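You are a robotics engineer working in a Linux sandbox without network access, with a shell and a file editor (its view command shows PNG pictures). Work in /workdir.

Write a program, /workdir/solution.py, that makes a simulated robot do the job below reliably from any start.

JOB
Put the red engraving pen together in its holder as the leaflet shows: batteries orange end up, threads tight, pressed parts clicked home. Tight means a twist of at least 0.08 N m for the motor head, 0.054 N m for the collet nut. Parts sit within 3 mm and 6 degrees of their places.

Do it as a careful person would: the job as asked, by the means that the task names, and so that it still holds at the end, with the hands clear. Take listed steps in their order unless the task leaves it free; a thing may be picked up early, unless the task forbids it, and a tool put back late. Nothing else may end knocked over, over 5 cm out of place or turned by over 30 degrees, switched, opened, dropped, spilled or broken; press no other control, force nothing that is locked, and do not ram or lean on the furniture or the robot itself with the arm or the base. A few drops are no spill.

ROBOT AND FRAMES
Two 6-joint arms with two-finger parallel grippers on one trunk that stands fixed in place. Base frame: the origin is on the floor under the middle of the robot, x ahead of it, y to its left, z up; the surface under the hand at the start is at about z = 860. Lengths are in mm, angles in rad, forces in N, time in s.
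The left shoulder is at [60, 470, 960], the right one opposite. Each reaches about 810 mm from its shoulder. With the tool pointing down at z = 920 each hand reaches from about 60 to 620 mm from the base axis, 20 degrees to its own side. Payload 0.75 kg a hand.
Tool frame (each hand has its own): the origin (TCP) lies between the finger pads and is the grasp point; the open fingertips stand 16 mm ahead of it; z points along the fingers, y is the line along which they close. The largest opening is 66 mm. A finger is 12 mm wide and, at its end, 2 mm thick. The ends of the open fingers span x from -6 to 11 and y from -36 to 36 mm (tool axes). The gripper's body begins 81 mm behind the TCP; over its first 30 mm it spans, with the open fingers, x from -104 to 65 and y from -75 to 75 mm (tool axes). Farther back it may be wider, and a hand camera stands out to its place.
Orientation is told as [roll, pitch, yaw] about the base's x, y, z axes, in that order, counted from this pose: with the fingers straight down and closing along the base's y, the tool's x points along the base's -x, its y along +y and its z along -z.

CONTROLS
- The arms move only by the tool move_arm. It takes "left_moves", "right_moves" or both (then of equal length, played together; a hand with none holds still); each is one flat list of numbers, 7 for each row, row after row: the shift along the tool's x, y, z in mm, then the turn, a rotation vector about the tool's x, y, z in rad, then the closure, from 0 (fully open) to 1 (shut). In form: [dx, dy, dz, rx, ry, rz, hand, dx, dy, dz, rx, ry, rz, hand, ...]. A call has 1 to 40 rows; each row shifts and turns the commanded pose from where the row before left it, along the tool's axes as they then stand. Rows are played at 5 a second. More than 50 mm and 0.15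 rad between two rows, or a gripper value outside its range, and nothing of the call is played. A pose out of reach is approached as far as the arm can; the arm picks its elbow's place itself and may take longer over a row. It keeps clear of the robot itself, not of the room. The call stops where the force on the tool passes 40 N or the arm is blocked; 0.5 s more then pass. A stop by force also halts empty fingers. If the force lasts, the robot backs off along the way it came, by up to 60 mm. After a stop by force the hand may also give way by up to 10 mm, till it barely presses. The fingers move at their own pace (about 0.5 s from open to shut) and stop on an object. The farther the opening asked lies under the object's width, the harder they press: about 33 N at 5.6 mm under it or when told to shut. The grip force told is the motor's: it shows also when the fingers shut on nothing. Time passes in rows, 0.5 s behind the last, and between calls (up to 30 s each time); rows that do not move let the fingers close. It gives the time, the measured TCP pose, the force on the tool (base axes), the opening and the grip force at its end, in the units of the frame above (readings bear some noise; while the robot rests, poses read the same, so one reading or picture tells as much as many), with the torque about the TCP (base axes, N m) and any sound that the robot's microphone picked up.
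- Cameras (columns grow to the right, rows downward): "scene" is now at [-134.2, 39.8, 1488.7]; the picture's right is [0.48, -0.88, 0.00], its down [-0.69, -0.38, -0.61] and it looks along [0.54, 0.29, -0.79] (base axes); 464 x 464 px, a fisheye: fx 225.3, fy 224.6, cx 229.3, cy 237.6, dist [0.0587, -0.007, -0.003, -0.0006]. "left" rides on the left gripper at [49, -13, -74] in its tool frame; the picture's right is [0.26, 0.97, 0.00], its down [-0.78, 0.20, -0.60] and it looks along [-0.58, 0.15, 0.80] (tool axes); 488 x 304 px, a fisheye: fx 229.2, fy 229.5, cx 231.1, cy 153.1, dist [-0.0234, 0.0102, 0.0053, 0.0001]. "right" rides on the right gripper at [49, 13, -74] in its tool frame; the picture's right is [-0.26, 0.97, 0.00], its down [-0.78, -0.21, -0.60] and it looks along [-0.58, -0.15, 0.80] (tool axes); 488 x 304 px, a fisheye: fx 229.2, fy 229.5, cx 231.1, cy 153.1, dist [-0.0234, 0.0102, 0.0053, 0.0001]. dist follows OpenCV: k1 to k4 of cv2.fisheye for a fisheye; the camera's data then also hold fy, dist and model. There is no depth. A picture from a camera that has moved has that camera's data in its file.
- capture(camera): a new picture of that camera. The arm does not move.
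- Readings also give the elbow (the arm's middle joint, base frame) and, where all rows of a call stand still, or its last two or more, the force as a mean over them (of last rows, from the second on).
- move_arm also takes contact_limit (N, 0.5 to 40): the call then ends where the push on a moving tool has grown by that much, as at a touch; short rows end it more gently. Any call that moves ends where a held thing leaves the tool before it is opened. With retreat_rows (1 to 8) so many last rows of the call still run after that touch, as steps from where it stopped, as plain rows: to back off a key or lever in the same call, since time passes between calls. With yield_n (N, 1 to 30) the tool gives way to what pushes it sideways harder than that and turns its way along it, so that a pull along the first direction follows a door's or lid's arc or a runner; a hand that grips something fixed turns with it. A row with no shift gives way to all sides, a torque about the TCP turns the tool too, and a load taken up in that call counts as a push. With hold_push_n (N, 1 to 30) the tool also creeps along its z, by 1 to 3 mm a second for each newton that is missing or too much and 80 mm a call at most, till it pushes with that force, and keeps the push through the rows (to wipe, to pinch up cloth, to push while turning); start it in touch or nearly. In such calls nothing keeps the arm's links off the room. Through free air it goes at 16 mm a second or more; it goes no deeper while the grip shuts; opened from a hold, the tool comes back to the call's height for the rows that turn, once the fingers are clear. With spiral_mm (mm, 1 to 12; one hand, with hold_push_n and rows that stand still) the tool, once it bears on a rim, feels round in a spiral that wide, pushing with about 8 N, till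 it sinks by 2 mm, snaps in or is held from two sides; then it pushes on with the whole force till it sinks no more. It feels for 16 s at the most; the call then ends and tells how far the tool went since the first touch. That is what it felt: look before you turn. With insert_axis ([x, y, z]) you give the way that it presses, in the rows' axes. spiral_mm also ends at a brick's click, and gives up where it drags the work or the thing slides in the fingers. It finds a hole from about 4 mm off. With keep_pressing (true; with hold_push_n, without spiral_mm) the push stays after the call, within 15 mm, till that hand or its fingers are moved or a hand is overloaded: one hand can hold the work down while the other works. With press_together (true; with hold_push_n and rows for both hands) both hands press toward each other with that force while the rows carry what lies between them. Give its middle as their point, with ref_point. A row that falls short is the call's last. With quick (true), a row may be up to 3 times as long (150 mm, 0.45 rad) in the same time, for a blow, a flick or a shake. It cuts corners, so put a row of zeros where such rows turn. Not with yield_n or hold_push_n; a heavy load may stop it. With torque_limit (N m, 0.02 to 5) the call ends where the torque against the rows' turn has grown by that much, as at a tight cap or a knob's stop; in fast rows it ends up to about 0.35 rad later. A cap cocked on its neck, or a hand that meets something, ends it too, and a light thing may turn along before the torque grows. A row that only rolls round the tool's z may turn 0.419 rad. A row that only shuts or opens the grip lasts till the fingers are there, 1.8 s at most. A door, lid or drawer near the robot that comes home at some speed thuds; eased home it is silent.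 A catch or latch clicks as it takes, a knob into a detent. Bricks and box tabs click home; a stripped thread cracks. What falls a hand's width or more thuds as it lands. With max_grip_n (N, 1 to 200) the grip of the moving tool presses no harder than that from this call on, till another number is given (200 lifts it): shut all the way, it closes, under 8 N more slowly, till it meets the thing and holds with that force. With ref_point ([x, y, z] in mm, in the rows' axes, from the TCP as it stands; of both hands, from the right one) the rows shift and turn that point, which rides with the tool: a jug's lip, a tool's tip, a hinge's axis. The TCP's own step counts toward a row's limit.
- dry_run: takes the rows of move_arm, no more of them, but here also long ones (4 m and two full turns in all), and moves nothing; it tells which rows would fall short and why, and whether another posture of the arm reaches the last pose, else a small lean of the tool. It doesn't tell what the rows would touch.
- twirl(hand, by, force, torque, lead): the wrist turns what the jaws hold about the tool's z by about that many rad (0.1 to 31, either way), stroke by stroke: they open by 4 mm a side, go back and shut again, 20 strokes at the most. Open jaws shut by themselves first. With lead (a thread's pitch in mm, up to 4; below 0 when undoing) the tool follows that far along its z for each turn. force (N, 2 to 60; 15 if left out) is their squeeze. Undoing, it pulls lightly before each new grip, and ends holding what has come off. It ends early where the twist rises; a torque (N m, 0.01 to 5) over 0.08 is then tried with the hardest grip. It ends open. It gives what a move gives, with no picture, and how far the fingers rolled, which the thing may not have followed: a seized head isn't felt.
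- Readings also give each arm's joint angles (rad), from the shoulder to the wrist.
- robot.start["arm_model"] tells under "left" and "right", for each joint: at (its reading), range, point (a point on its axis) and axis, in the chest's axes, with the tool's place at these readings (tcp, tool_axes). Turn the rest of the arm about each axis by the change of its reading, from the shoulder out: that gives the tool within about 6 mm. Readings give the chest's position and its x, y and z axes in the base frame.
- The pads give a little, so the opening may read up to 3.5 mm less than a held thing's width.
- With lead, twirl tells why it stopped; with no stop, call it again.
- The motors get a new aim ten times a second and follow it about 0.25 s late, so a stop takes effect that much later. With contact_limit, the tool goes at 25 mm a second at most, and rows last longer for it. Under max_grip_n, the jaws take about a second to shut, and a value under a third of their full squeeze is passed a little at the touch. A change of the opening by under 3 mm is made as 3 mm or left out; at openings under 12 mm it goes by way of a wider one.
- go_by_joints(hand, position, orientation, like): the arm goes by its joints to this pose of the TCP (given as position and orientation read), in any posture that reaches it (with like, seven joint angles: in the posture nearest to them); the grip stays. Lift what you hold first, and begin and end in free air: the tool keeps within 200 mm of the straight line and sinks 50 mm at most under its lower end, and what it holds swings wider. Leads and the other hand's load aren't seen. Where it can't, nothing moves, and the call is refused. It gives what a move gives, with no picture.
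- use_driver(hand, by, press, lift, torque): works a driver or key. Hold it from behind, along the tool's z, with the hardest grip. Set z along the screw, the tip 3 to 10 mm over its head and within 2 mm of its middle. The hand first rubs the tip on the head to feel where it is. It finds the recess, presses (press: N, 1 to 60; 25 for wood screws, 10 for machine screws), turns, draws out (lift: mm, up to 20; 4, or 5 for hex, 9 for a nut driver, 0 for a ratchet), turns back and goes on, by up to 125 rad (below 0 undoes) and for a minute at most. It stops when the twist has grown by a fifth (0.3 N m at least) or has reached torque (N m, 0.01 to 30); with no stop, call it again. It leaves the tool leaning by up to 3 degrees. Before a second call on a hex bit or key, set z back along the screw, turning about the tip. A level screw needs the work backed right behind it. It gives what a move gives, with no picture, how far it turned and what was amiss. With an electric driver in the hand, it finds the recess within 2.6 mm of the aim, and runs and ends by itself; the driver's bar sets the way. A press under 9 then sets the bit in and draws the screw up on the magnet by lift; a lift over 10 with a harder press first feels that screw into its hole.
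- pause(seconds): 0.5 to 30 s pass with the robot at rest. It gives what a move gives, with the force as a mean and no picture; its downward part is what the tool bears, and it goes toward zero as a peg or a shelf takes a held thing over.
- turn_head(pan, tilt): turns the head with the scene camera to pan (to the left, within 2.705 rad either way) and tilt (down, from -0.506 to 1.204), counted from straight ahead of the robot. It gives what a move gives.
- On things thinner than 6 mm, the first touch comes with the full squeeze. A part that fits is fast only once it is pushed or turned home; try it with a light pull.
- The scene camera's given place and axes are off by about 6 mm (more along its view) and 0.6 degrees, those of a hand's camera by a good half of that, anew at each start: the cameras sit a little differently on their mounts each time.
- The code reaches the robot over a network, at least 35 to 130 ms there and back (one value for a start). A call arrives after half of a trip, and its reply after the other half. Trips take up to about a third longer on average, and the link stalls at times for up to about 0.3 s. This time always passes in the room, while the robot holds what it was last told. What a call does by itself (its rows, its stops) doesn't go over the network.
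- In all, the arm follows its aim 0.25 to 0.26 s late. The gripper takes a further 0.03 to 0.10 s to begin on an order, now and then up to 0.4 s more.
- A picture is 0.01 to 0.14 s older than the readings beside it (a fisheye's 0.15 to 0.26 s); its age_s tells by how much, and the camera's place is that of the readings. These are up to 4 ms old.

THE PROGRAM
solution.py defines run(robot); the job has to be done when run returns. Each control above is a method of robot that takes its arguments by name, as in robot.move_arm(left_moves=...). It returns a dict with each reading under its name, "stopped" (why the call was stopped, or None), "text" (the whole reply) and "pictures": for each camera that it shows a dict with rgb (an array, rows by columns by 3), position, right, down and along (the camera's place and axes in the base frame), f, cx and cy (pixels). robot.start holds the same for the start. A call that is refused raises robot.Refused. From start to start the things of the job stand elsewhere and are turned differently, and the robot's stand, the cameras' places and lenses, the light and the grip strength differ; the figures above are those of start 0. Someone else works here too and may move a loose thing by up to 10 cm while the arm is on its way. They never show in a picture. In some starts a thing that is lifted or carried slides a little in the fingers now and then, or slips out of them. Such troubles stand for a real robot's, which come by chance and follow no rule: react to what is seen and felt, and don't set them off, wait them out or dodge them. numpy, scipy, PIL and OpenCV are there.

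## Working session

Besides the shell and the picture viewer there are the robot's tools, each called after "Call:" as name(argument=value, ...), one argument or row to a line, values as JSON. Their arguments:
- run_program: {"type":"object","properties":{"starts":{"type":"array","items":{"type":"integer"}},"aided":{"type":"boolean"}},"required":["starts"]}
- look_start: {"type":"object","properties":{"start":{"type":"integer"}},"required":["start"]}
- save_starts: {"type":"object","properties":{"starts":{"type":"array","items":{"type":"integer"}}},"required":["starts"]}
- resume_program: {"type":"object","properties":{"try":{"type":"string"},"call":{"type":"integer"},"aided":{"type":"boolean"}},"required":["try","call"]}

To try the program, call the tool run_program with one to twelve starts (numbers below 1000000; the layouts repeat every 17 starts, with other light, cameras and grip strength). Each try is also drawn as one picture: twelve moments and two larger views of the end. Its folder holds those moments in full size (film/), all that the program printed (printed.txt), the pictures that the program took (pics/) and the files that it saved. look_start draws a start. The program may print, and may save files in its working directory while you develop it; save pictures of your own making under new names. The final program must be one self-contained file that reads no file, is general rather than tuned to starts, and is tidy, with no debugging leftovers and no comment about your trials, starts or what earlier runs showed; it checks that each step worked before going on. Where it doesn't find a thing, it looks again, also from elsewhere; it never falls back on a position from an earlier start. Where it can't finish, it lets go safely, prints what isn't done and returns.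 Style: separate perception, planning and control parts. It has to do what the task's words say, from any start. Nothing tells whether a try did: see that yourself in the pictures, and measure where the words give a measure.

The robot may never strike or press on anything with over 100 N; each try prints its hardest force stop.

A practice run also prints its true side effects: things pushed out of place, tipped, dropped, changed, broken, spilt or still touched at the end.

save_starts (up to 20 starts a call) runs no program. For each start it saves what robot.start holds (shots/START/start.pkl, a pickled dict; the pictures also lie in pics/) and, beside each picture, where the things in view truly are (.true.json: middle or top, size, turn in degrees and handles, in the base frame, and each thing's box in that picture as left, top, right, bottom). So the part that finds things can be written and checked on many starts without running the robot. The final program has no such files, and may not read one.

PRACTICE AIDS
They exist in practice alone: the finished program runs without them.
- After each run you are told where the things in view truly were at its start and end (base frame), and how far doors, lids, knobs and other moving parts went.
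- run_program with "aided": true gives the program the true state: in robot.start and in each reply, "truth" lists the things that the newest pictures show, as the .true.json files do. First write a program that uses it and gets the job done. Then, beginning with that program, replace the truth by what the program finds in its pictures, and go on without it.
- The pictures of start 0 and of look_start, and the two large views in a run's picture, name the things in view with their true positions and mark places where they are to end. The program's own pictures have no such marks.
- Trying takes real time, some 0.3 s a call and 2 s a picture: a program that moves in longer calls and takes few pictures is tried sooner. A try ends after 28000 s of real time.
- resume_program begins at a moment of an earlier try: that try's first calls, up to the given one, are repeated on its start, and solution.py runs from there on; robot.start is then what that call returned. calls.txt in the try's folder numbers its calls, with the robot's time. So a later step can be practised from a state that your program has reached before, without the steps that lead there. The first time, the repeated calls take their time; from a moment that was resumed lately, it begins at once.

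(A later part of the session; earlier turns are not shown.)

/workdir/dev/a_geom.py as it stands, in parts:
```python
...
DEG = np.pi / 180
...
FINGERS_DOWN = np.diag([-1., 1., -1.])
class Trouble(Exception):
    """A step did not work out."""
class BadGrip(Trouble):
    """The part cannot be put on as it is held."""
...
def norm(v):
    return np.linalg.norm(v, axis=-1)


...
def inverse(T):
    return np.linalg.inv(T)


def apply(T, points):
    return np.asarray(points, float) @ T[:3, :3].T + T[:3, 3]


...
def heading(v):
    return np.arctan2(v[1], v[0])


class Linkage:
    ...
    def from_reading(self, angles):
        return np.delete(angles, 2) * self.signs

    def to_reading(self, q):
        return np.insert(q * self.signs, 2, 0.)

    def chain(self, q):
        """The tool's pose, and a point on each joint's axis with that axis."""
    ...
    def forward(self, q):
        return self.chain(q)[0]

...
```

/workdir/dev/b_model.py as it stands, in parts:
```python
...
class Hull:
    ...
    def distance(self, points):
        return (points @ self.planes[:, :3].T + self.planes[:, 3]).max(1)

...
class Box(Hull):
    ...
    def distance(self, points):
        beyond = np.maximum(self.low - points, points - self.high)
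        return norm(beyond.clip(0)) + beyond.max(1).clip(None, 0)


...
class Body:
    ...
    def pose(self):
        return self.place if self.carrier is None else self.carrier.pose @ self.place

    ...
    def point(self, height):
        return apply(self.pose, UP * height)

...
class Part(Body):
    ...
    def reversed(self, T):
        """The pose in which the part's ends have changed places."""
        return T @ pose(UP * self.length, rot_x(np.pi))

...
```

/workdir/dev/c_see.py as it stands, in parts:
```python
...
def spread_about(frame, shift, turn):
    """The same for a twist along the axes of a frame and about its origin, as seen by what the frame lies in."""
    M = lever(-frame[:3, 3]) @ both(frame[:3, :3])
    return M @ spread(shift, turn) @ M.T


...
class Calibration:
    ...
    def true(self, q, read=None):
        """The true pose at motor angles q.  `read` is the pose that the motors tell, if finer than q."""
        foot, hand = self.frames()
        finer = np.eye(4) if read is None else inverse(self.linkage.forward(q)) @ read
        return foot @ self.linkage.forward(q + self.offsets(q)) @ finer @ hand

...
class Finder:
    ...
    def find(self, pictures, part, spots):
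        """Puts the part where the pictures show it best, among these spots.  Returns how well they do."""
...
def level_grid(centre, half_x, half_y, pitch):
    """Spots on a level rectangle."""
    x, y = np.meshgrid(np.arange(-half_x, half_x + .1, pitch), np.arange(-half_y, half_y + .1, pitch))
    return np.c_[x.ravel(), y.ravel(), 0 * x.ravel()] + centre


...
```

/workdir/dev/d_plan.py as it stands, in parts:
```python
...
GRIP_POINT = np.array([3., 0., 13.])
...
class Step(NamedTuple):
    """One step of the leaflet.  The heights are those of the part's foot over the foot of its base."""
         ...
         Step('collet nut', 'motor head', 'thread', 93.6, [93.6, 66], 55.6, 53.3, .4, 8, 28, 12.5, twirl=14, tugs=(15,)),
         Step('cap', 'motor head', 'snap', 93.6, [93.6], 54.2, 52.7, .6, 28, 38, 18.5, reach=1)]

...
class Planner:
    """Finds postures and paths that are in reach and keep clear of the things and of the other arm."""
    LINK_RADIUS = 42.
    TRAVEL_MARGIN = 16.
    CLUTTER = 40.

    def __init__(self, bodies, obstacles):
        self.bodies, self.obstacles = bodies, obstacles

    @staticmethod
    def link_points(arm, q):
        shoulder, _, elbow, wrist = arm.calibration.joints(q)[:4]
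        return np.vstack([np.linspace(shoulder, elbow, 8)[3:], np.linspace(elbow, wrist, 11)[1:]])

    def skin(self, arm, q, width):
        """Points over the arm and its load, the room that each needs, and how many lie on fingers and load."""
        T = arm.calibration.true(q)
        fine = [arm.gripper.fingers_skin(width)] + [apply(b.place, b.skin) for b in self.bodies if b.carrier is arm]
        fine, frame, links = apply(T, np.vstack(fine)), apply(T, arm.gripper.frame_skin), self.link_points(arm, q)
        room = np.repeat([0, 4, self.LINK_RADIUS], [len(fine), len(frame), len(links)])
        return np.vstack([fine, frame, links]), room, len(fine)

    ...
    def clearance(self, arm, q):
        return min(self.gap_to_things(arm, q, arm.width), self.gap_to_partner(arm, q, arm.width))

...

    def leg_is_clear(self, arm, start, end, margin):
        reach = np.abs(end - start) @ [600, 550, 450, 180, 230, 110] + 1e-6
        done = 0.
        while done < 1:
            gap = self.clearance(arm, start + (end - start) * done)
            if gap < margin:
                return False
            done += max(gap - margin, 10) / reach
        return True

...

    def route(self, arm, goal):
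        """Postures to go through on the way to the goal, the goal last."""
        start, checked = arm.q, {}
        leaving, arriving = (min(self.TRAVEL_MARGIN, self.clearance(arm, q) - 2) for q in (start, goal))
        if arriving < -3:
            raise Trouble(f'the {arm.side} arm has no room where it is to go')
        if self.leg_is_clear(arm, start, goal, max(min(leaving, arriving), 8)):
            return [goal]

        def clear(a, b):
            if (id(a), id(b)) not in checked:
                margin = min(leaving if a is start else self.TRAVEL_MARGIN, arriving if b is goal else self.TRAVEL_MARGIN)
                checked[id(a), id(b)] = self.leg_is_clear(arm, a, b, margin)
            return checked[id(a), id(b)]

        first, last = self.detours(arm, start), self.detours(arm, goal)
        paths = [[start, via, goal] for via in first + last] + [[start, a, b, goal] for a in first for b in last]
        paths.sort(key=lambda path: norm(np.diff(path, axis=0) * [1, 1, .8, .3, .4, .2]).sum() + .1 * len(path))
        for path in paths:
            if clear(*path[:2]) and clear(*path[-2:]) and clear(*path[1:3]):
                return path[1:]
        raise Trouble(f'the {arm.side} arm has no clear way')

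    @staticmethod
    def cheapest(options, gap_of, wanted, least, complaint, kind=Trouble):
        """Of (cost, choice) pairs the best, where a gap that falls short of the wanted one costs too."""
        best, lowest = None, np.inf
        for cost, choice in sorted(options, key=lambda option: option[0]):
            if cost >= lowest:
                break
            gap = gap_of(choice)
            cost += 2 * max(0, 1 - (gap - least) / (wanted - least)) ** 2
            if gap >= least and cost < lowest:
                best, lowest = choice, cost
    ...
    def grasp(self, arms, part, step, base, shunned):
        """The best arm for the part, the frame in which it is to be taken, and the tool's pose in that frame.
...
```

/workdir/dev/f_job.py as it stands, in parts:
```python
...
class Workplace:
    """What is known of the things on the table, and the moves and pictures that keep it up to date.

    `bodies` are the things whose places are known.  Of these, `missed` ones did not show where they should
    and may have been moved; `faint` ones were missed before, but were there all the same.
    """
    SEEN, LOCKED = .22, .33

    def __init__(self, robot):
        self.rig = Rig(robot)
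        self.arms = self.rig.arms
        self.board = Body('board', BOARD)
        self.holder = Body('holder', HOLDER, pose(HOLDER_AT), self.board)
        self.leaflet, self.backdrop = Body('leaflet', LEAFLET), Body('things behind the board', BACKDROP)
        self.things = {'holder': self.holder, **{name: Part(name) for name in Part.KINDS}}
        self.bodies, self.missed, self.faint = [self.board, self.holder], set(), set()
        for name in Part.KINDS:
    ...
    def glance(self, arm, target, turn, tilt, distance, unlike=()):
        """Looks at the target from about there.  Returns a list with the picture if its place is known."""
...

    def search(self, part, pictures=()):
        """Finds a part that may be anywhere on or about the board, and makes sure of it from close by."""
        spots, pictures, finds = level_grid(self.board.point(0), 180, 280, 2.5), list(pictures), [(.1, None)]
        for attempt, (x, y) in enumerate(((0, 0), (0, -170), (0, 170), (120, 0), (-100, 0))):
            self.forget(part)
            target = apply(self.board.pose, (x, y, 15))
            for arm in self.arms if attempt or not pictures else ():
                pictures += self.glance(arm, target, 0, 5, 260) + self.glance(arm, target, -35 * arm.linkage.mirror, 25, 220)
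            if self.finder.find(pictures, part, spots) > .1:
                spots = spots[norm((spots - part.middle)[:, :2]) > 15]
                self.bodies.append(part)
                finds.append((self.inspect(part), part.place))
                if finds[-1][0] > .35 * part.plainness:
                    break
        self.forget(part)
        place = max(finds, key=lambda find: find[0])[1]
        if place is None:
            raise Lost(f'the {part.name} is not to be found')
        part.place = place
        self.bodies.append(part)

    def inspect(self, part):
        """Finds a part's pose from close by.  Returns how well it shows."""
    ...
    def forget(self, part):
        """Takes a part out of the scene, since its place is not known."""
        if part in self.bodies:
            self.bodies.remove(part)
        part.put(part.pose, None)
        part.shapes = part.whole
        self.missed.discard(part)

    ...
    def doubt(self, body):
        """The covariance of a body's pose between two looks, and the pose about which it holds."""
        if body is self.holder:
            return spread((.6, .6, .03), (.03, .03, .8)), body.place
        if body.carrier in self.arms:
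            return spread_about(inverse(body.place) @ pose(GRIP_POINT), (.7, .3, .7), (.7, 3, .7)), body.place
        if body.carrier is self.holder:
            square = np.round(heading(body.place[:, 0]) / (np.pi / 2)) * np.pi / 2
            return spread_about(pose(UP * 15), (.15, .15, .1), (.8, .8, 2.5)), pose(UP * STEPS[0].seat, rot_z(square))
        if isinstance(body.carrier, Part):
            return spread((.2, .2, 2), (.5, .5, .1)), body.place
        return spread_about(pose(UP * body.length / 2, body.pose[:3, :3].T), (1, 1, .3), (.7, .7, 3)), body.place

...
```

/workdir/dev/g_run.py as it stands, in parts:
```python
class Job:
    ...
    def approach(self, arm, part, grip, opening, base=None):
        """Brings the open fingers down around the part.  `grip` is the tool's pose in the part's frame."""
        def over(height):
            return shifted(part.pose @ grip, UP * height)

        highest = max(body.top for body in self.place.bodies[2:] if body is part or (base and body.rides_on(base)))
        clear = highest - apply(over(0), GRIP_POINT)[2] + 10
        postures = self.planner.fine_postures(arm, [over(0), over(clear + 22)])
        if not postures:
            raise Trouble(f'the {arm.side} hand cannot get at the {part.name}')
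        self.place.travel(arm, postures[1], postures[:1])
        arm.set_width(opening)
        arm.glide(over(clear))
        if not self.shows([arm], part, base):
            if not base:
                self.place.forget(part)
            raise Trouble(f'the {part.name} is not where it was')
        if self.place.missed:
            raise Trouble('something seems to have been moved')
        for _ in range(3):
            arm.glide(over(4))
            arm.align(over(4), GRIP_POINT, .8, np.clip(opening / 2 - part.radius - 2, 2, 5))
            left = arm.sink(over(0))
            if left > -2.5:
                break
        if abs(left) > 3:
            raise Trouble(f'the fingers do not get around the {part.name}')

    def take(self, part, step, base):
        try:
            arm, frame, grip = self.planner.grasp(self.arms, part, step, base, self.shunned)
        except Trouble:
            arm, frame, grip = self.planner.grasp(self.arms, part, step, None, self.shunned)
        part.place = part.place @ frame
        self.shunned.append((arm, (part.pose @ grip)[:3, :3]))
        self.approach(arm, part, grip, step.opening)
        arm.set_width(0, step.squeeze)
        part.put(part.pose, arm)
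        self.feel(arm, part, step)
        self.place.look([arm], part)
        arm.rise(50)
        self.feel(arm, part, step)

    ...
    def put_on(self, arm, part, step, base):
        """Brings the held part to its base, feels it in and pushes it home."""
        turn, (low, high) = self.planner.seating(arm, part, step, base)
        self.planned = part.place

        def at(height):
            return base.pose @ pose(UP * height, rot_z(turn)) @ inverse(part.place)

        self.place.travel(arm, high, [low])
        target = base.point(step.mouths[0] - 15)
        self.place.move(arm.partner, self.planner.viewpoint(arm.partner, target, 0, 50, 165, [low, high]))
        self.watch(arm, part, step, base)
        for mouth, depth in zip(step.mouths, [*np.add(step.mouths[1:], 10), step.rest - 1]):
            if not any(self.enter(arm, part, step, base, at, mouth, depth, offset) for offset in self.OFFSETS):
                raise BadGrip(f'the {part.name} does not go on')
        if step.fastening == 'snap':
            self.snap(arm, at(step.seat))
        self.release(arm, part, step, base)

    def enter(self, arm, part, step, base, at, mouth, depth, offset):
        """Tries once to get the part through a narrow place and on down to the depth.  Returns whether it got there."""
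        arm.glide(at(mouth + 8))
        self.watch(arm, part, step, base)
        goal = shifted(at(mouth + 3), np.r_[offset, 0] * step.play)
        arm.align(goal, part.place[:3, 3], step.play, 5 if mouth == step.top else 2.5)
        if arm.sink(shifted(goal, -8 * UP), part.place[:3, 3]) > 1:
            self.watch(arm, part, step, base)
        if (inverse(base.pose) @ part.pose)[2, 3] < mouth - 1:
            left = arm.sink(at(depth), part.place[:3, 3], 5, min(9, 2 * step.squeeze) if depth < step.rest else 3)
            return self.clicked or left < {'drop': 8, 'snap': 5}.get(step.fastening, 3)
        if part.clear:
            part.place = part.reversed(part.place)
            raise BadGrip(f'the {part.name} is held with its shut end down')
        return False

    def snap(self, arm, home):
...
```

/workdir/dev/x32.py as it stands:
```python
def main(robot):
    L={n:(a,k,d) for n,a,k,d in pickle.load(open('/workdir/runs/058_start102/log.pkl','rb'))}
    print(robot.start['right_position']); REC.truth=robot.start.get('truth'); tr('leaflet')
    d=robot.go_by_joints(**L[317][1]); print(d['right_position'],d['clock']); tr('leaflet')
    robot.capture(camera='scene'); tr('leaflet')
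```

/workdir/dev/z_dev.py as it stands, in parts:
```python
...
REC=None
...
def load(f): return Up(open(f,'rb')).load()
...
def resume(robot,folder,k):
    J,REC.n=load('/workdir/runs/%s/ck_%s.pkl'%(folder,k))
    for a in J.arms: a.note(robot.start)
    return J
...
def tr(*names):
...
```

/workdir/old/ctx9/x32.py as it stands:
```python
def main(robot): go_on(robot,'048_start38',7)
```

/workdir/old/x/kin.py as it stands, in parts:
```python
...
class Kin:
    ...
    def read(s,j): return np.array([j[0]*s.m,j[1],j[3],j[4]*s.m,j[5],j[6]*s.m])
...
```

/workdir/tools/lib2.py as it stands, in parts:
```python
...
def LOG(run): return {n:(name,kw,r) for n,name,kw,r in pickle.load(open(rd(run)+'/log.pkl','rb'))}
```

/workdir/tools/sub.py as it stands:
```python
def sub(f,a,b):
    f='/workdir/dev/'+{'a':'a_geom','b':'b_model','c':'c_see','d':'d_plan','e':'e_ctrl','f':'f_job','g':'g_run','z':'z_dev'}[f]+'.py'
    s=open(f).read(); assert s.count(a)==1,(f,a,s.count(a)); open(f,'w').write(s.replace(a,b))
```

Call:
resume_program(
  try="058_start102",
  call=316,
  aided=true,
)

```text
start 102: the program ran to its end; ended at 535 s after 2 calls; force stops 0; side effects: none; picture: runs/059_start102/film.png
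truly, at the start (base frame, mm): battery barrel middle [383.0, 134.0, 917.0], turned -90.0 degrees; battery middle [383.0, 189.0, 891.0], turned -90.0 degrees; battery middle [328.0, 189.0, 891.0], turned -90.0 degrees; rubber grip sleeve middle [441.0, -130.0, 874.0], turned 178.0 degrees; motor head middle [380.0, -52.0, 902.0], turned -90.0 degrees; nose ring middle [275.0, 95.0, 873.0], turned -90.0 degrees; yellow-banded burr middle [295.0, -52.0, 893.0], turned -90.0 degrees; collet nut middle [271.0, 152.0, 877.0], turned -90.0 degrees; clear guard cap middle [248.0, -95.0, 879.0], turned -172.0 degrees; pen parts board middle [335.0, 40.0, 872.0], turned -90.0 degrees; assembly holder middle [355.0, 40.0, 890.0], turned -90.0 degrees; polishing cloth middle [335.0, 346.0, 861.0], its own corners [[236.0, 453.0, 861.0], [225.0, 259.0, 861.0], [422.0, 246.0, 862.0], [433.0, 440.0, 862.0]], 100% lying open; engraving pen leaflet middle [320.0, -372.0, 993.0], turned -91.0 degrees; leaf stencil middle [530.0, 135.0, 860.0], turned -92.0 degrees; silver polish tin lid middle [505.0, 350.0, 879.0], turned -90.0 degrees; silver polish tin middle [505.0, 350.0, 870.0], turned -90.0 degrees
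truly, at the end (base frame, mm): battery barrel middle [355.0, 40.0, 929.0], turned -96.0 degrees; battery middle [354.0, 40.0, 907.0], turned -90.0 degrees; battery middle [355.0, 40.0, 952.0], turned -87.0 degrees; rubber grip sleeve middle [441.0, -130.0, 874.0], turned 178.0 degrees; motor head middle [355.0, 40.0, 1000.0], turned -46.0 degrees; nose ring middle [275.0, 95.0, 873.0], turned -90.0 degrees; yellow-banded burr middle [296.0, -52.0, 893.0], turned -90.0 degrees; collet nut middle [271.0, 152.0, 877.0], turned -90.0 degrees; clear guard cap middle [248.0, -98.0, 878.0], turned -86.0 degrees; polishing cloth middle [335.0, 346.0, 861.0], its own corners [[236.0, 453.0, 861.0], [225.0, 259.0, 861.0], [422.0, 246.0, 862.0], [433.0, 440.0, 862.0]], 100% lying open; engraving pen leaflet middle [325.0, -365.0, 993.0], turned -93.0 degrees; assembly holder middle [355.0, 40.0, 890.0], turned -93.0 degrees; heart stencil middle [530.0, -135.0, 860.0], turned -94.0 degrees; pen parts board middle [335.0, 40.0, 872.0], turned -90.0 degrees; star stencil middle [535.0, -270.0, 860.0], turned -87.0 degrees; diamond stencil middle [535.0, 0.0, 860.0], turned -88.0 degrees
truly, parts that move: top left drawer unit drawer slides from 0 (shut) to 475 (open) mm: 0 at the start, 0 to 0 on the way, 0 at the end
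```

```bash
cd /workdir && head -20 runs/059_start102/printed.txt; cp dev/x32.py old/x/x32_leaflet.py; ./pr 58_102 | grep -n -A3 -B6 "^31[0-9]-" | head -40
```

```text
[114.6, -418.2, 1240.8]
   TRUE engraving [320.0, -372.0] y-91 t0 z[860.0, 1125.0];
[329.1, -124.1, 1090.8] 534.6
   TRUE engraving [325.0, -365.0] y-93 t0 z[860.0, 1125.0];
   TRUE engraving [325.0, -365.0] y-93 t0 z[860.0, 1125.0];
END calls 2 t=535 real 3
                                                                                                                                                                                                                                                                                                                                                                                                                                                                                                                                                                                                                                                                                                                                                                                                                                                                                                                                                                                                                                                                                                                                                                                                                                                                                                                                                                                                                                                                                                                                                                                                                                                                                                                                                                                                                                                                                                                                                                                                                                                   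                                                                                                                                                                                                                                                                                                                                                                                                                                                                                                                                                                                                                                                                                                                                                                                                                                                                                                                                                                                                                                                                     
95-273-279 stroke 11 F9 T0.14 h86.2 holder[0.5 -0.2] 0.1 miss1.2 bias[1.6 -1.1 1.3] N-90 H-29 B-93 H-90
96-279-285 stroke 11 F9 T0.14 h86.2 holder[0.3 -0.2] 0.3 miss1.2 bias[1.7 -1.2 1.3] N-90 H-30 B-92 H-90
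97-285-291 stroke 11 F8 T0.11 h86.2 holder[0.4 -0.1] 0.2 miss0.9 bias[1.7 -1.1 1.4] N-90 H-30 B-92 H-90
98-291-297 stroke 30 F33 T0.29 h86.3 holder[0.3 0.1] -0.5 miss1.4 bias[1.3 -1.4 1.1] N-90 H-44 B-94 H-91
99-297-303 stroke 30 F33 T0.36 h86.1 holder[0. 0.2] -2.0 miss1.1 bias[1.1 -1.2 1.1] N-90 H-46 B-95 H-92
100-303-309 stroke 30 F33 T0.34 h86.0 holder[-0.4 0.5] -2.5 miss0.9 bias[0.8 -1.3 1.1] N-90 H-46 B-96 H-93
101:311-314 look motor 0.61 l:0.61/0.61[0.1 -0.2 0.2] r:0.25/0.00[1.4 -0.3 1.1] mv0.3/0.1 rel[0. 0. 86.1] lean0.1
102- TRUE motor hea [355.0, 40.0] y-46 t0 z[967.0, 1033.0]; assembly [355.0, 40.0] y-93 t0 z[869.0, 911.0];
103-== STEP 4 sleeve call 314 t=522 real 891
104:314-314 grasp right t46 h-50 part-tilt 45
105-320-322 look sleeve 0.58 r:0.52/0.58[1.6 1.2 -2.5] mv1.0/0.3
106-323-327 align [0.3 0.1 0.5]
107-327-329 sink [0.3 0.1 0. ]
```

```bash
cd /workdir && cat tools/lib2.py | head -60; ls runs/058_start102 | head -50; ls runs/059_start102 runs/059_start102/film runs/059_start102/pics
```

```text
import sys,pickle,json,glob,time,os
for f in ('a_geom','b_model','c_see','d_plan','e_ctrl','f_job','g_run','z_dev'):
    if os.path.exists(f'/workdir/dev/{f}.py'): exec(compile(open(f'/workdir/dev/{f}.py').read(),f,'exec'))
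def grid(ims,cols,out='/workdir/tmp/a.png'):
    h=max(i.shape[0] for i in ims); w=max(i.shape[1] for i in ims); ims=[cv2.copyMakeBorder(i,0,h-i.shape[0],0,w-i.shape[1],0) for i in ims]
    while len(ims)%cols: ims.append(np.zeros_like(ims[0]))
    cv2.imwrite(out,np.vstack([np.hstack(ims[i:i+cols]) for i in range(0,len(ims),cols)]))
def rundir(n): return glob.glob('/workdir/runs/%03d_*'%int(n))[0]
def view(run,call):
    f=glob.glob(rundir(run)+'/v%04d_*.pkl'%int(call))[-1]; b,a,p=load(f); return Eyes(b),[revive(x) for x in p],f.split('/')[-1][:-4]
COL=[(200,0,0),(0,0,220),(0,150,0),(0,140,255),(160,0,160),(120,120,0),(0,0,0)]
def plot(curves,title='',w=310,h=300):
    im=np.full((h,w,3),255,'u1'); X=np.concatenate([c[0] for c in curves]); Y=np.concatenate([c[1] for c in curves])
    x0,x1,y0,y1=X.min(),X.max()+1e-9,Y.min(),Y.max()+1e-9
    fx=lambda x:(30+(x-x0)/(x1-x0)*(w-38)); fy=lambda y:(h-18-(y-y0)/(y1-y0)*(h-36))
    for lo,hi,ax in ((x0,x1,0),(y0,y1,1)):
        st=10**np.floor(np.log10((hi-lo)/2.5)); st*=1 if (hi-lo)/st<8 else 2 if (hi-lo)/st<16 else 5
        for v in np.arange(np.ceil(lo/st),hi/st)*st:
            if ax==0: cv2.line(im,(int(fx(v)),15),(int(fx(v)),h-15),(220,)*3); cv2.putText(im,'%g'%round(v,4),(int(fx(v))-8,h-3),0,.35,(0,0,0))
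            else: cv2.line(im,(28,int(fy(v))),(w,int(fy(v))),(220,)*3); cv2.putText(im,'%g'%round(v,4),(0,int(fy(v))+3),0,.35,(0,0,0))
    for (x,y),c in zip(curves,COL):
        P=np.c_[fx(np.array(x)),fy(np.array(y))].round().astype(int); cv2.polylines(im,[P],False,c,1,cv2.LINE_AA)
        for p in P: cv2.circle(im,tuple(p.tolist()),2,c,-1)
    cv2.putText(im,title,(35,11),0,.4,(0,0,0)); return im
def rd(run): run=str(run); return glob.glob('/workdir/runs/%03d_%s'%(int(run.split('_')[0]),'start'+run.split('_')[1] if '_' in run else '*'))[0]
def V(run,c):
    f=glob.glob(rd(run)+'/v%04d_*.pkl'%c)[-1]; b,a,p=load(f); return Eyes(b),[revive(x) for x in p],{x.name:x for x in b}
def LOG(run): return {n:(name,kw,r) for n,name,kw,r in pickle.load(open(rd(run)+'/log.pkl','rb'))}
calls.txt
ck_0.pkl
ck_1.pkl
ck_2.pkl
ck_3.pkl
ck_4.pkl
ck_5.pkl
ck_6.pkl
ck_7.pkl
ck_8.pkl
film
film.png
log.pkl
pics
printed.txt
solution.py
v0003_glance.pkl
v0005_glance.pkl
v0007_glance.pkl
v0009_glance.pkl
v0011_glance.pkl
v0015_glance.pkl
v0017_glance.pkl
v0020_glance.pkl
v0023_glance.pkl
v0025_glance.pkl
v0027_glance.pkl
v0029_glance.pkl
v0031_glance.pkl
v0033_glance.pkl
v0036_glance.pkl
v0040_glance.pkl
v0045_barr.pkl
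v0052_barr.pkl
v0058_barr.pkl
v0062_barr.pkl
v0087_barr.pkl
v0092_firs.pkl
v0098_firs.pkl
v0105_firs.pkl
v0109_firs.pkl
v0127_firs.pkl
v0132_seco.pkl
v0138_seco.pkl
v0145_seco.pkl
v0149_seco.pkl
v0167_seco.pkl
v0174_moto.pkl
v0180_moto.pkl
v0187_moto.pkl
runs/059_start102:
calls.txt
film
film.png
log.pkl
pics
printed.txt
solution.py

runs/059_start102/film:
00_0s.png
01_26s.png
02_82s.png
03_108s.png
04_134s.png
05_167s.png
06_196s.png
07_243s.png
08_302s.png
09_378s.png
10_476s.png
11_535s.png

runs/059_start102/pics:
360_scene.json
360_scene.png
```

```bash
cd /workdir && cat > tmp/t50.py <<'E'
exec(open('/workdir/tools/lib2.py').read())
np.set_printoptions(precision=2,suppress=True)
J,n=load('/workdir/runs/058_start102/ck_4.pkl'); L=LOG('58_102')
P=J.planner; a=J.arms[1]; W=J.place
print('leaflet model',W.leaflet.place[:3,3],heading(W.leaflet.place[:,0])/DEG)
for k in range(314,320): print(k,L[k][0],L[k][1].get('hand'),L[k][2].get('clock'))
q0=a.linkage.from_reading(L[316][2]['right_joint angles']); q1=a.linkage.from_reading(L[317][2]['right_joint angles'])
print(q0,q1,q1-q0, L[316][2]['right_grip_width'])
print(L[317][2]['text'][:1500])
for s in np.linspace(0,1,21):
    q=q0+(q1-q0)*s; pts,room,fine=P.skin(a,q,66); d=W.leaflet.distance(pts)-room; i=d.argmin(); T=a.calibration.true(q)
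    print('%.2f gap %.1f'%(s,d[i]),'pt',pts[i],'tool',apply(inverse(T),pts[i]),'room',room[i],'tcp',T[:3,3])
E
OMP_NUM_THREADS=1 python tmp/t50.py
```

```text
leaflet model [ 323.6  -369.46  860.  ] -2.288824120426296
314 capture None None
315 go_by_joints left 526.1
316 go_by_joints right 532.4
317 go_by_joints right 534.5
318 go_by_joints right 535.8
319 move_arm None 536.7
[ 1.05 -0.83  1.55 -0.13  2.14  0.17] [ 1.21  0.45  1.04 -0.77  1.95  1.85] [ 0.16  1.27 -0.5  -0.64 -0.19  1.68] 65.6
clock: 534.5
left_position: [220.9, 306.2, 1080.8]
left_orientation: [0.024, -0.256, -0.791]
left_contact_force: [1.7, -2.0, 1.4]
left_torque: [-0.05, -0.08, 0.01]
left_grip_width: 65.6
left_grip_force: 0.0
left_joint angles: [0.824, -0.595, 0.0, 2.058, -0.033, 1.424, 0.035]
left_elbow: [-20.9, 557.1, 1242.0]
right_position: [329.1, -124.0, 1090.2]
right_orientation: [0.009, -0.808, -0.833]
right_contact_force: [-3.1, -7.8, -2.3]
right_torque: [-0.09, 0.13, -0.08]
right_grip_width: 65.6
right_grip_force: 0.0
right_joint angles: [1.21, 0.449, 0.0, 1.044, -0.773, 1.953, 1.848]
right_elbow: [124.9, -297.8, 1205.1]
chest position: [0.0, -0.0, 959.9]
chest axes: [[1.0, 0.0, 0.0], [0.0, 1.0, 0.0], [0.0, 0.0, 1.0]]
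head pan, tilt: [0.501, 1.061]
0.00 gap 230.3 pt [  20.91 -533.11 1069.36] tool [183.09 -16.52 127.73] room 42.0 tcp [ 111.15 -420.78 1240.67]
0.05 gap 229.0 pt [  24.99 -527.53 1074.08] tool [189.9  -28.71 126.86] room 42.0 tcp [ 124.9  -407.28 1243.03]
0.10 gap 224.0 pt [ 161.83 -421.22 1230.63] tool [ -0.7 -35.6  15.4] room 0.0 tcp [ 138.58 -393.36 1244.34]
0.15 gap 210.5 pt [ 237.11 -356.72 1352.22] tool [-107.  -25.  -85.] room 4.0 tcp [ 152.16 -379.07 1244.6 ]
0.20 gap 197.3 pt [ 251.82 -347.99 1351.46] tool [-107.  -25.  -85.] room 4.0 tcp [ 165.6  -364.47 1243.79]
0.25 gap 185.1 pt [ 265.3  -338.97 1350.14] tool [-107.  -25.  -85.] room 4.0 tcp [ 178.85 -349.61 1241.92]
0.30 gap 173.6 pt [ 277.52 -329.6  1348.23] tool [-107.  -25.  -85.] room 4.0 tcp [ 191.87 -334.53 1238.97]
0.35 gap 163.1 pt [ 288.48 -319.82 1345.71] tool [-107.  -25.  -85.] room 4.0 tcp [ 204.64 -319.29 1234.95]
0.40 gap 152.9 pt [ 296.79 -260.21 1334.9 ] tool [-107.   25.  -85.] room 4.0 tcp [ 217.1  -303.94 1229.85]
0.45 gap 139.7 pt [ 309.6  -249.73 1330.16] tool [-107.   25.  -85.] room 4.0 tcp [ 229.23 -288.54 1223.7 ]
0.50 gap 127.5 pt [ 321.06 -239.14 1324.8 ] tool [-107.   25.  -85.] room 4.0 tcp [ 240.99 -273.15 1216.49]
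0.55 gap 116.1 pt [ 331.16 -228.38 1318.8 ] tool [-107.   25.  -85.] room 4.0 tcp [ 252.35 -257.81 1208.24]
0.60 gap 102.6 pt [ 279.84 -214.15 1178.42] tool [-0.7 35.6 15.4] room 0.0 tcp [ 263.29 -242.59 1198.98]
0.65 gap 86.7 pt [ 293.24 -200.72 1168.52] tool [-0.7 35.6 15.4] room 0.0 tcp [ 273.78 -227.53 1188.7 ]
0.70 gap 70.9 pt [ 306.01 -187.63 1157.88] tool [-0.7 35.6 15.4] room 0.0 tcp [ 283.79 -212.7  1177.45]
0.75 gap 55.5 pt [ 318.11 -174.9  1146.55] tool [-0.7 35.6 15.4] room 0.0 tcp [ 293.31 -198.14 1165.25]
0.80 gap 40.3 pt [ 329.49 -162.54 1134.55] tool [-0.7 35.6 15.4] room 0.0 tcp [ 302.3  -183.91 1152.12]
0.85 gap 25.5 pt [ 340.14 -150.59 1121.91] tool [-0.7 35.6 15.4] room 0.0 tcp [ 310.76 -170.07 1138.1 ]
0.90 gap 19.4 pt [ 348.21 -140.91 1108.89] tool [-0.7 33.  15.4] room 0.0 tcp [ 318.67 -156.67 1123.22]
0.95 gap 30.9 pt [ 357.17 -129.7  1094.94] tool [-0.7 33.  15.4] room 0.0 tcp [ 326.01 -143.75 1107.51]
1.00 gap 29.1 pt [ 314.81 -161.41 1080.96] tool [ -0.7 -33.   15.4] room 0.0 tcp [ 332.78 -131.37 1091.02]
```

```bash
cd /workdir && cat > dev/x32.py <<'E'
def main(robot):
    L={n:(a,k,d) for n,a,k,d in pickle.load(open('/workdir/runs/058_start102/log.pkl','rb'))}
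    J=resume(robot,'058_start102',4); a=J.arms[1]; REC.truth=robot.start.get('truth'); tr('leaflet')
    q0=a.linkage.from_reading(L[316][1]['like']); q1=a.linkage.from_reading(L[317][1]['like'])
    for s in (.6,.7,.75,.8,.85,.9,.95,1):
        q=q0+(q1-q0)*s; aim=a.linkage.forward(q)
        d=robot.go_by_joints(hand='right',position=aim[:3,3].tolist(),orientation=Rotation.from_matrix(aim[:3,:3]@FINGERS_DOWN).as_euler('xyz').tolist(),like=a.linkage.to_reading(q).tolist())
        robot.capture(camera='scene'); print(s,d['clock']); tr('leaflet')
    print([t for t in REC.truth if 'leaflet' in t['name']])
E
./mk x32
```

```text
(no output)
```

Call:
resume_program(
  try="058_start102",
  call=316,
  aided=true,
)

```text
start 102: the program ran to its end; ended at 541 s after 16 calls; force stops 0; side effects: none; picture: runs/060_start102/film.png
truly, at the start (base frame, mm): battery barrel middle [383.0, 134.0, 917.0], turned -90.0 degrees; battery middle [383.0, 189.0, 891.0], turned -90.0 degrees; battery middle [328.0, 189.0, 891.0], turned -90.0 degrees; rubber grip sleeve middle [441.0, -130.0, 874.0], turned 178.0 degrees; motor head middle [380.0, -52.0, 902.0], turned -90.0 degrees; nose ring middle [275.0, 95.0, 873.0], turned -90.0 degrees; yellow-banded burr middle [295.0, -52.0, 893.0], turned -90.0 degrees; collet nut middle [271.0, 152.0, 877.0], turned -90.0 degrees; clear guard cap middle [248.0, -95.0, 879.0], turned -172.0 degrees; pen parts board middle [335.0, 40.0, 872.0], turned -90.0 degrees; assembly holder middle [355.0, 40.0, 890.0], turned -90.0 degrees; polishing cloth middle [335.0, 346.0, 861.0], its own corners [[236.0, 453.0, 861.0], [225.0, 259.0, 861.0], [422.0, 246.0, 862.0], [433.0, 440.0, 862.0]], 100% lying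 open; engraving pen leaflet middle [320.0, -372.0, 993.0], turned -91.0 degrees; leaf stencil middle [530.0, 135.0, 860.0], turned -92.0 degrees; silver polish tin lid middle [505.0, 350.0, 879.0], turned -90.0 degrees; silver polish tin middle [505.0, 350.0, 870.0], turned -90.0 degrees
truly, at the end (base frame, mm): battery barrel middle [355.0, 40.0, 929.0], turned -96.0 degrees; rubber grip sleeve middle [441.0, -130.0, 874.0], turned 178.0 degrees; motor head middle [355.0, 40.0, 1000.0], turned -46.0 degrees; nose ring middle [275.0, 95.0, 873.0], turned -90.0 degrees; collet nut middle [271.0, 152.0, 877.0], turned -90.0 degrees; clear guard cap middle [248.0, -98.0, 878.0], turned -86.0 degrees; polishing cloth middle [335.0, 346.0, 861.0], its own corners [[236.0, 453.0, 861.0], [225.0, 259.0, 861.0], [422.0, 246.0, 862.0], [433.0, 440.0, 862.0]], 100% lying open; assembly holder middle [355.0, 40.0, 890.0], turned -93.0 degrees; engraving pen leaflet middle [320.0, -372.0, 993.0], turned -91.0 degrees; pen parts board middle [335.0, 40.0, 872.0], turned -90.0 degrees; heart stencil middle [530.0, -135.0, 860.0], turned -94.0 degrees; diamond stencil middle [535.0, 0.0, 860.0], turned -88.0 degrees; star stencil middle [535.0, -270.0, 860.0], turned -87.0 degrees; silver polish tin lid middle [505.0, 350.0, 879.0], turned -90.0 degrees; silver polish tin middle [505.0, 350.0, 870.0], turned -90.0 degrees; air plant middle [691.0, -1.0, 1011.0], turned -90.0 degrees
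truly, parts that move: top left drawer unit drawer slides from 0 (shut) to 475 (open) mm: 0 at the start, 0 to 0 on the way, 0 at the end
```

```bash
cd /workdir && grep -v '^ *$' runs/060_start102/printed.txt | cut -c1-600; cat > tmp/t51.py <<'E'
exec(open('/workdir/tools/lib2.py').read())
np.set_printoptions(precision=2,suppress=True)
J,n=load('/workdir/runs/058_start102/ck_4.pkl'); L=LOG('58_102')
P=J.planner; a=J.arms[1]; W=J.place
q0=a.linkage.from_reading(L[316][2]['right_joint angles']); q1=a.linkage.from_reading(L[317][2]['right_joint angles'])
for j in range(6):
  for lag in (-.1,.1):
    g=[]
    for s in np.linspace(.6,1.1,51):
        S=np.full(6,s); S[j]-=lag
        q=q0+(q1-q0)*S.clip(0,1); pts,room,fine=P.skin(a,q,66); g.append((W.leaflet.distance(pts)-room).min())
    print(j,lag,'%.1f'%min(g))
# durations vs joint distance
R=[]
for run in ('58_102','58_103','58_104'):
    L=LOG(run); last=None
    for n in sorted(L):
        name,kw,r=L[n]
        if name=='go_by_joints' and last is not None and L.get(n-1,[0])[0]=='go_by_joints' and L[n-1][1]['hand']==kw['hand']:
            d=np.abs(np.subtract(r[kw['hand']+'_joint angles'],last[kw['hand']+'_joint angles'])); R.append((d.max(),d.argmax(),r['clock']-last['clock']))
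        if 'clock' in r and 'left_position' in r: last=r
print(np.array(sorted(R)))
E
OMP_NUM_THREADS=1 python tmp/t51.py
```

```text
   TRUE engraving [320.0, -372.0] y-91 t0 z[860.0, 1125.0];
0.6 534.0
   TRUE engraving [320.0, -372.0] y-91 t0 z[860.0, 1125.0];
0.7 535.0
   TRUE engraving [320.0, -372.0] y-91 t0 z[860.0, 1125.0];
0.75 536.0
   TRUE engraving [320.0, -372.0] y-91 t0 z[860.0, 1125.0];
0.8 536.9
   TRUE engraving [320.0, -372.0] y-91 t0 z[860.0, 1125.0];
0.85 537.8
   TRUE engraving [320.0, -372.0] y-91 t0 z[860.0, 1125.0];
0.9 538.7
   TRUE engraving [320.0, -372.0] y-91 t0 z[860.0, 1125.0];
0.95 539.7
   TRUE engraving [320.0, -372.0] y-91 t0 z[860.0, 1125.0];
1 540.6
   TRUE engraving [320.0, -372.0] y-91 t0 z[860.0, 1125.0];
[{'name': 'engraving pen leaflet', 'centre': [320.0, -372.0, 993.0], 'size': [420.0, 193.0, 265.0], 'yaw': -91.0, 'tilt': 0, 'foot_top_z': [860.0, 1125.0]}]
END calls 330 t=541 real 12
0 -0.1 21.3
0 0.1 12.2
1 -0.1 13.3
1 0.1 20.5
2 -0.1 21.8
2 0.1 11.8
3 -0.1 11.9
3 0.1 21.8
4 -0.1 17.8
4 0.1 15.8
5 -0.1 14.4
5 0.1 18.9
[[0.1  6.   0.9 ]
 [0.11 5.   1.  ]
 [0.11 5.   1.  ]
 [0.12 5.   1.  ]
 [0.12 5.   0.9 ]
 [0.13 5.   1.  ]
 [0.13 5.   1.  ]
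 [0.13 3.   0.9 ]
 [0.13 5.   1.  ]
 [0.18 6.   1.  ]
 [0.21 1.   1.1 ]
 [0.21 6.   1.  ]
 [0.22 1.   1.2 ]
 [0.23 0.   1.  ]
 [0.23 1.   1.  ]
 [0.24 6.   1.  ]
 [0.25 6.   1.1 ]
 [0.26 1.   1.1 ]
 [0.26 6.   1.1 ]
 [0.26 6.   1.  ]
 [0.26 1.   1.1 ]
 [0.27 5.   1.1 ]
 [0.27 3.   1.1 ]
 [0.27 1.   1.1 ]
 [0.29 6.   1.1 ]
 [0.29 6.   1.  ]
 [0.3  5.   1.1 ]
 [0.31 6.   1.1 ]
 [0.32 3.   1.1 ]
 [0.33 3.   1.2 ]
 [0.33 3.   1.2 ]
 [0.35 3.   1.2 ]
 [0.35 5.   1.3 ]
 [0.36 3.   1.2 ]
 [0.38 6.   1.1 ]
 [0.38 3.   1.2 ]
 [0.38 5.   1.3 ]
 [0.39 5.   1.3 ]
 [0.39 6.   1.1 ]
 [0.41 3.   1.3 ]
 [0.41 5.   1.2 ]
 [0.42 6.   1.2 ]
 [0.52 6.   1.3 ]
 [0.53 6.   1.4 ]
 [0.58 6.   1.3 ]
 [0.58 6.   1.3 ]
 [0.62 6.   1.2 ]
 [0.65 6.   1.4 ]
 [0.66 5.   1.6 ]
 [0.67 5.   1.5 ]
 [0.72 6.   1.4 ]
 [0.74 1.   1.7 ]
 [0.75 6.   1.6 ]
 [0.76 6.   1.5 ]
 [0.78 5.   1.6 ]
 [0.79 5.   1.7 ]
 [0.83 5.   1.7 ]
 [0.92 6.   1.5 ]
 [0.94 6.   1.6 ]
 [0.94 6.   1.4 ]
 [1.02 1.   1.9 ]
 [1.05 6.   1.7 ]
 [1.2  6.   1.7 ]
 [1.22 6.   1.8 ]
 [1.24 6.   2.  ]
 [1.25 6.   1.9 ]
 [1.26 6.   1.8 ]
 [1.26 6.   1.8 ]
 [1.27 6.   2.  ]
 [1.3  6.   1.9 ]
 [1.57 5.   2.5 ]
 [1.68 6.   2.1 ]
 [1.75 6.   2.  ]
 [1.86 6.   2.2 ]
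 [2.34 6.   2.6 ]
 [2.41 6.   2.6 ]
 [2.62 6.   2.7 ]]
```

```bash
cd /workdir && mkdir -p old/ctx11 && cp dev/*.py old/ctx11/ && PYTHONPATH=tools python - <<'E'
from sub import sub
# 4: legs
sub('d','''    def leg_is_clear(self, arm, start, end, margin):
        reach = np.abs(end - start) @ [600, 550, 450, 180, 230, 110] + 1e-6
        done = 0.
        while done < 1:
            gap = self.clearance(arm, start + (end - start) * done)
''','''    def leg_is_clear(self, arm, start, end, margin, stray=0.):
        """Whether a straight way in the joints keeps the margin, and `stray` more for each mm from its ends."""
        reach, done = np.abs(end - start) @ self.LEVERS + 1e-6, 0.
        while done < 1:
            gap = self.clearance(arm, start + (end - start) * done) - min(45, stray * reach * min(done, 1 - done))
''')
sub('d','''    CLUTTER = 40.
''','''    CLUTTER = 40.
    LEVERS = (600, 550, 450, 180, 230, 110)
''')
sub('d','''    def route(self, arm, goal):
        """Postures to go through on the way to the goal, the goal last."""
''','''    def corners(self, arm, goal):
        """Postures from the present one to the goal, with a clear straight way from each to the next."""
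''')
sub('d','''            return [goal]

        def clear''','''            return [start, goal]

        def clear''')
sub('d','''                return path[1:]
        raise Trouble(f'the {arm.side} arm has no clear way')
''','''                return path
        raise Trouble(f'the {arm.side} arm has no clear way')

    def route(self, arm, goal):
        """Postures to stop at on the way to the goal.  The arm strays in long legs, so those near things are cut up."""
        def stops(start, end):
            if np.abs(end - start) @ self.LEVERS < 150 or self.leg_is_clear(arm, start, end, 0, .25):
                return [end]
            return stops(start, (start + end) / 2) + stops((start + end) / 2, end)

        path = self.corners(arm, goal)
        return [q for start, end in zip(path, path[1:]) for q in stops(start, end)]
''')
sub('d',"Step('cap', 'motor head', 'snap', 93.6, [93.6], 54.2, 52.7, .6,","Step('cap', 'motor head', 'snap', 93.6, [93.6, 68.8], 54.2, 52.7, .9,")
# 1: search
sub('f','''    def search(self, part, pictures=()):
        """Finds a part that may be anywhere on or about the board, and makes sure of it from close by."""
        spots, pictures, finds = level_grid(self.board.point(0), 180, 280, 2.5), list(pictures), [(.1, None)]
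        for attempt, (x, y) in enumerate(((0, 0), (0, -170), (0, 170), (120, 0), (-100, 0))):
            self.forget(part)
            target = apply(self.board.pose, (x, y, 15))
            for arm in self.arms if attempt or not pictures else ():
                pictures += self.glance(arm, target, 0, 5, 260) + self.glance(arm, target, -35 * arm.linkage.mirror, 25, 220)
            if self.finder.find(pictures, part, spots) > .1:
                spots = spots[norm((spots - part.middle)[:, :2]) > 15]
                self.bodies.append(part)
                finds.append((self.inspect(part), part.place))
                if finds[-1][0] > .35 * part.plainness:
                    break
        self.forget(part)
        place''','''    def overviews(self, part):
        """New pictures of one stretch of the table after the other, first where the part was last thought to be."""
        for target in sorted(apply(self.board.pose, self.STRETCHES), key=lambda target: norm(target - part.middle)):
            yield [picture for arm in self.arms for view in ((0, 5, 260), (-35 * arm.linkage.mirror, 25, 220))
                   for picture in self.glance(arm, target, *view)]

    def search(self, part, *taken):
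        """Finds a part that may be anywhere on or about the board, and makes sure of it from close by.

        It may be moved meanwhile, so each set of pictures counts by itself; sets already `taken` come first.
        """
        spots, finds = level_grid(self.board.point(0), 180, 280, 2.5), [(.1, None)]
        self.forget(part)
        for pictures in itertools.chain(taken, self.overviews(part)):
            if self.finder.find(pictures, part, spots) > .1:
                spots = spots[norm((spots - part.middle)[:, :2]) > 15]
                self.bodies.append(part)
                finds.append((self.inspect(part), part.place))
            self.forget(part)
            if finds[-1][0] > .35 * part.plainness:
                break
        place''')
sub('f','''    SEEN, LOCKED = .22, .33
''','''    SEEN, LOCKED = .22, .33
    STRETCHES = [(x, y, 15) for x, y in ((0, 0), (0, -150), (0, 150), (-90, -80), (-90, 80), (110, -80), (110, 80))]
''')
sub('f','''            return spread_about(inverse(body.place) @ pose(GRIP_POINT), (.7, .3, .7), (.7, 3, .7)), body.place
''','''            slide = .3 if body.clear else .7
            return spread_about(inverse(body.place) @ pose(GRIP_POINT), (slide, .3, slide), (.7, 4.3 * slide, .7)), body.place
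''')
sub('g','''        try:
            arm, frame, grip = self.planner.grasp(self.arms, part, step, base, self.shunned)
        except Trouble:
            arm, frame, grip = self.planner.grasp(self.arms, part, step, None, self.shunned)
        part.place''','''        for goal in (base, None):
            with contextlib.suppress(Trouble):
                arm, frame, grip = self.planner.grasp(self.arms, part, step, goal, self.shunned)
                break
        else:
            self.place.forget(part)
            raise Trouble(f'no hand can take the {part.name}')
        part.place''')
sub('g','''            if left > -2.5:
''','''            if abs(left) < 2.5:
''')
sub('g','''            if not any(self.enter(arm, part, step, base, at, mouth, depth, offset) for offset in self.OFFSETS):
                raise''','''            roomy = part.clear and mouth == step.top
            if not any(self.enter(arm, part, step, base, at, mouth, depth, offset) for offset in self.OFFSETS[:2 if roomy else None]):
                if roomy:
                    part.place = part.reversed(part.place)
                raise''')
sub('g','''        if part.clear:
            part.place = part.reversed(part.place)
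            raise BadGrip(f'the {part.name} is held with its shut end down')
        return False
''','''        return False
''')
E
./mk dev; sed -n '/def put_on/,/def snap/p' dev/g_run.py
```

```text
    def put_on(self, arm, part, step, base):
        """Brings the held part to its base, feels it in and pushes it home."""
        turn, (low, high) = self.planner.seating(arm, part, step, base)
        self.planned = part.place

        def at(height):
            return base.pose @ pose(UP * height, rot_z(turn)) @ inverse(part.place)

        self.place.travel(arm, high, [low])
        target = base.point(step.mouths[0] - 15)
        self.place.move(arm.partner, self.planner.viewpoint(arm.partner, target, 0, 50, 165, [low, high]))
        self.watch(arm, part, step, base)
        for mouth, depth in zip(step.mouths, [*np.add(step.mouths[1:], 10), step.rest - 1]):
            roomy = part.clear and mouth == step.top
            if not any(self.enter(arm, part, step, base, at, mouth, depth, offset) for offset in self.OFFSETS[:2 if roomy else None]):
                if roomy:
                    part.place = part.reversed(part.place)
                raise BadGrip(f'the {part.name} does not go on')
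        if step.fastening == 'snap':
            self.snap(arm, at(step.seat))
        self.release(arm, part, step, base)

    def enter(self, arm, part, step, base, at, mouth, depth, offset):
        """Tries once to get the part through a narrow place and on down to the depth.  Returns whether it got there."""
        arm.glide(at(mouth + 8))
        self.watch(arm, part, step, base)
        goal = shifted(at(mouth + 3), np.r_[offset, 0] * step.play)
        arm.align(goal, part.place[:3, 3], step.play, 5 if mouth == step.top else 2.5)
        if arm.sink(shifted(goal, -8 * UP), part.place[:3, 3]) > 1:
            self.watch(arm, part, step, base)
        if (inverse(base.pose) @ part.pose)[2, 3] < mouth - 1:
            left = arm.sink(at(depth), part.place[:3, 3], 5, min(9, 2 * step.squeeze) if depth < step.rest else 3)
            return self.clicked or left < {'drop': 8, 'snap': 5}.get(step.fastening, 3)
        return False

    def snap(self, arm, home):
```

```bash
cd /workdir && cat dev/dev.py
cat pt
```

```text
LIMIT[0]=4
#!/bin/sh
# pt RUN_start: troubles only
./pr $1 ${2:-130} | awk '/STEP/{st=$3} /heard: snap/{sn=sn" "st; next} /TROUBLE|!\[|Error|Not done|BAD|NO VIEW|STOCK|find_holder/{print "  s"st": "$0} /REFUSED/{r++} /END/{print "  snaps"sn", refused "r+0", "$0}'
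```

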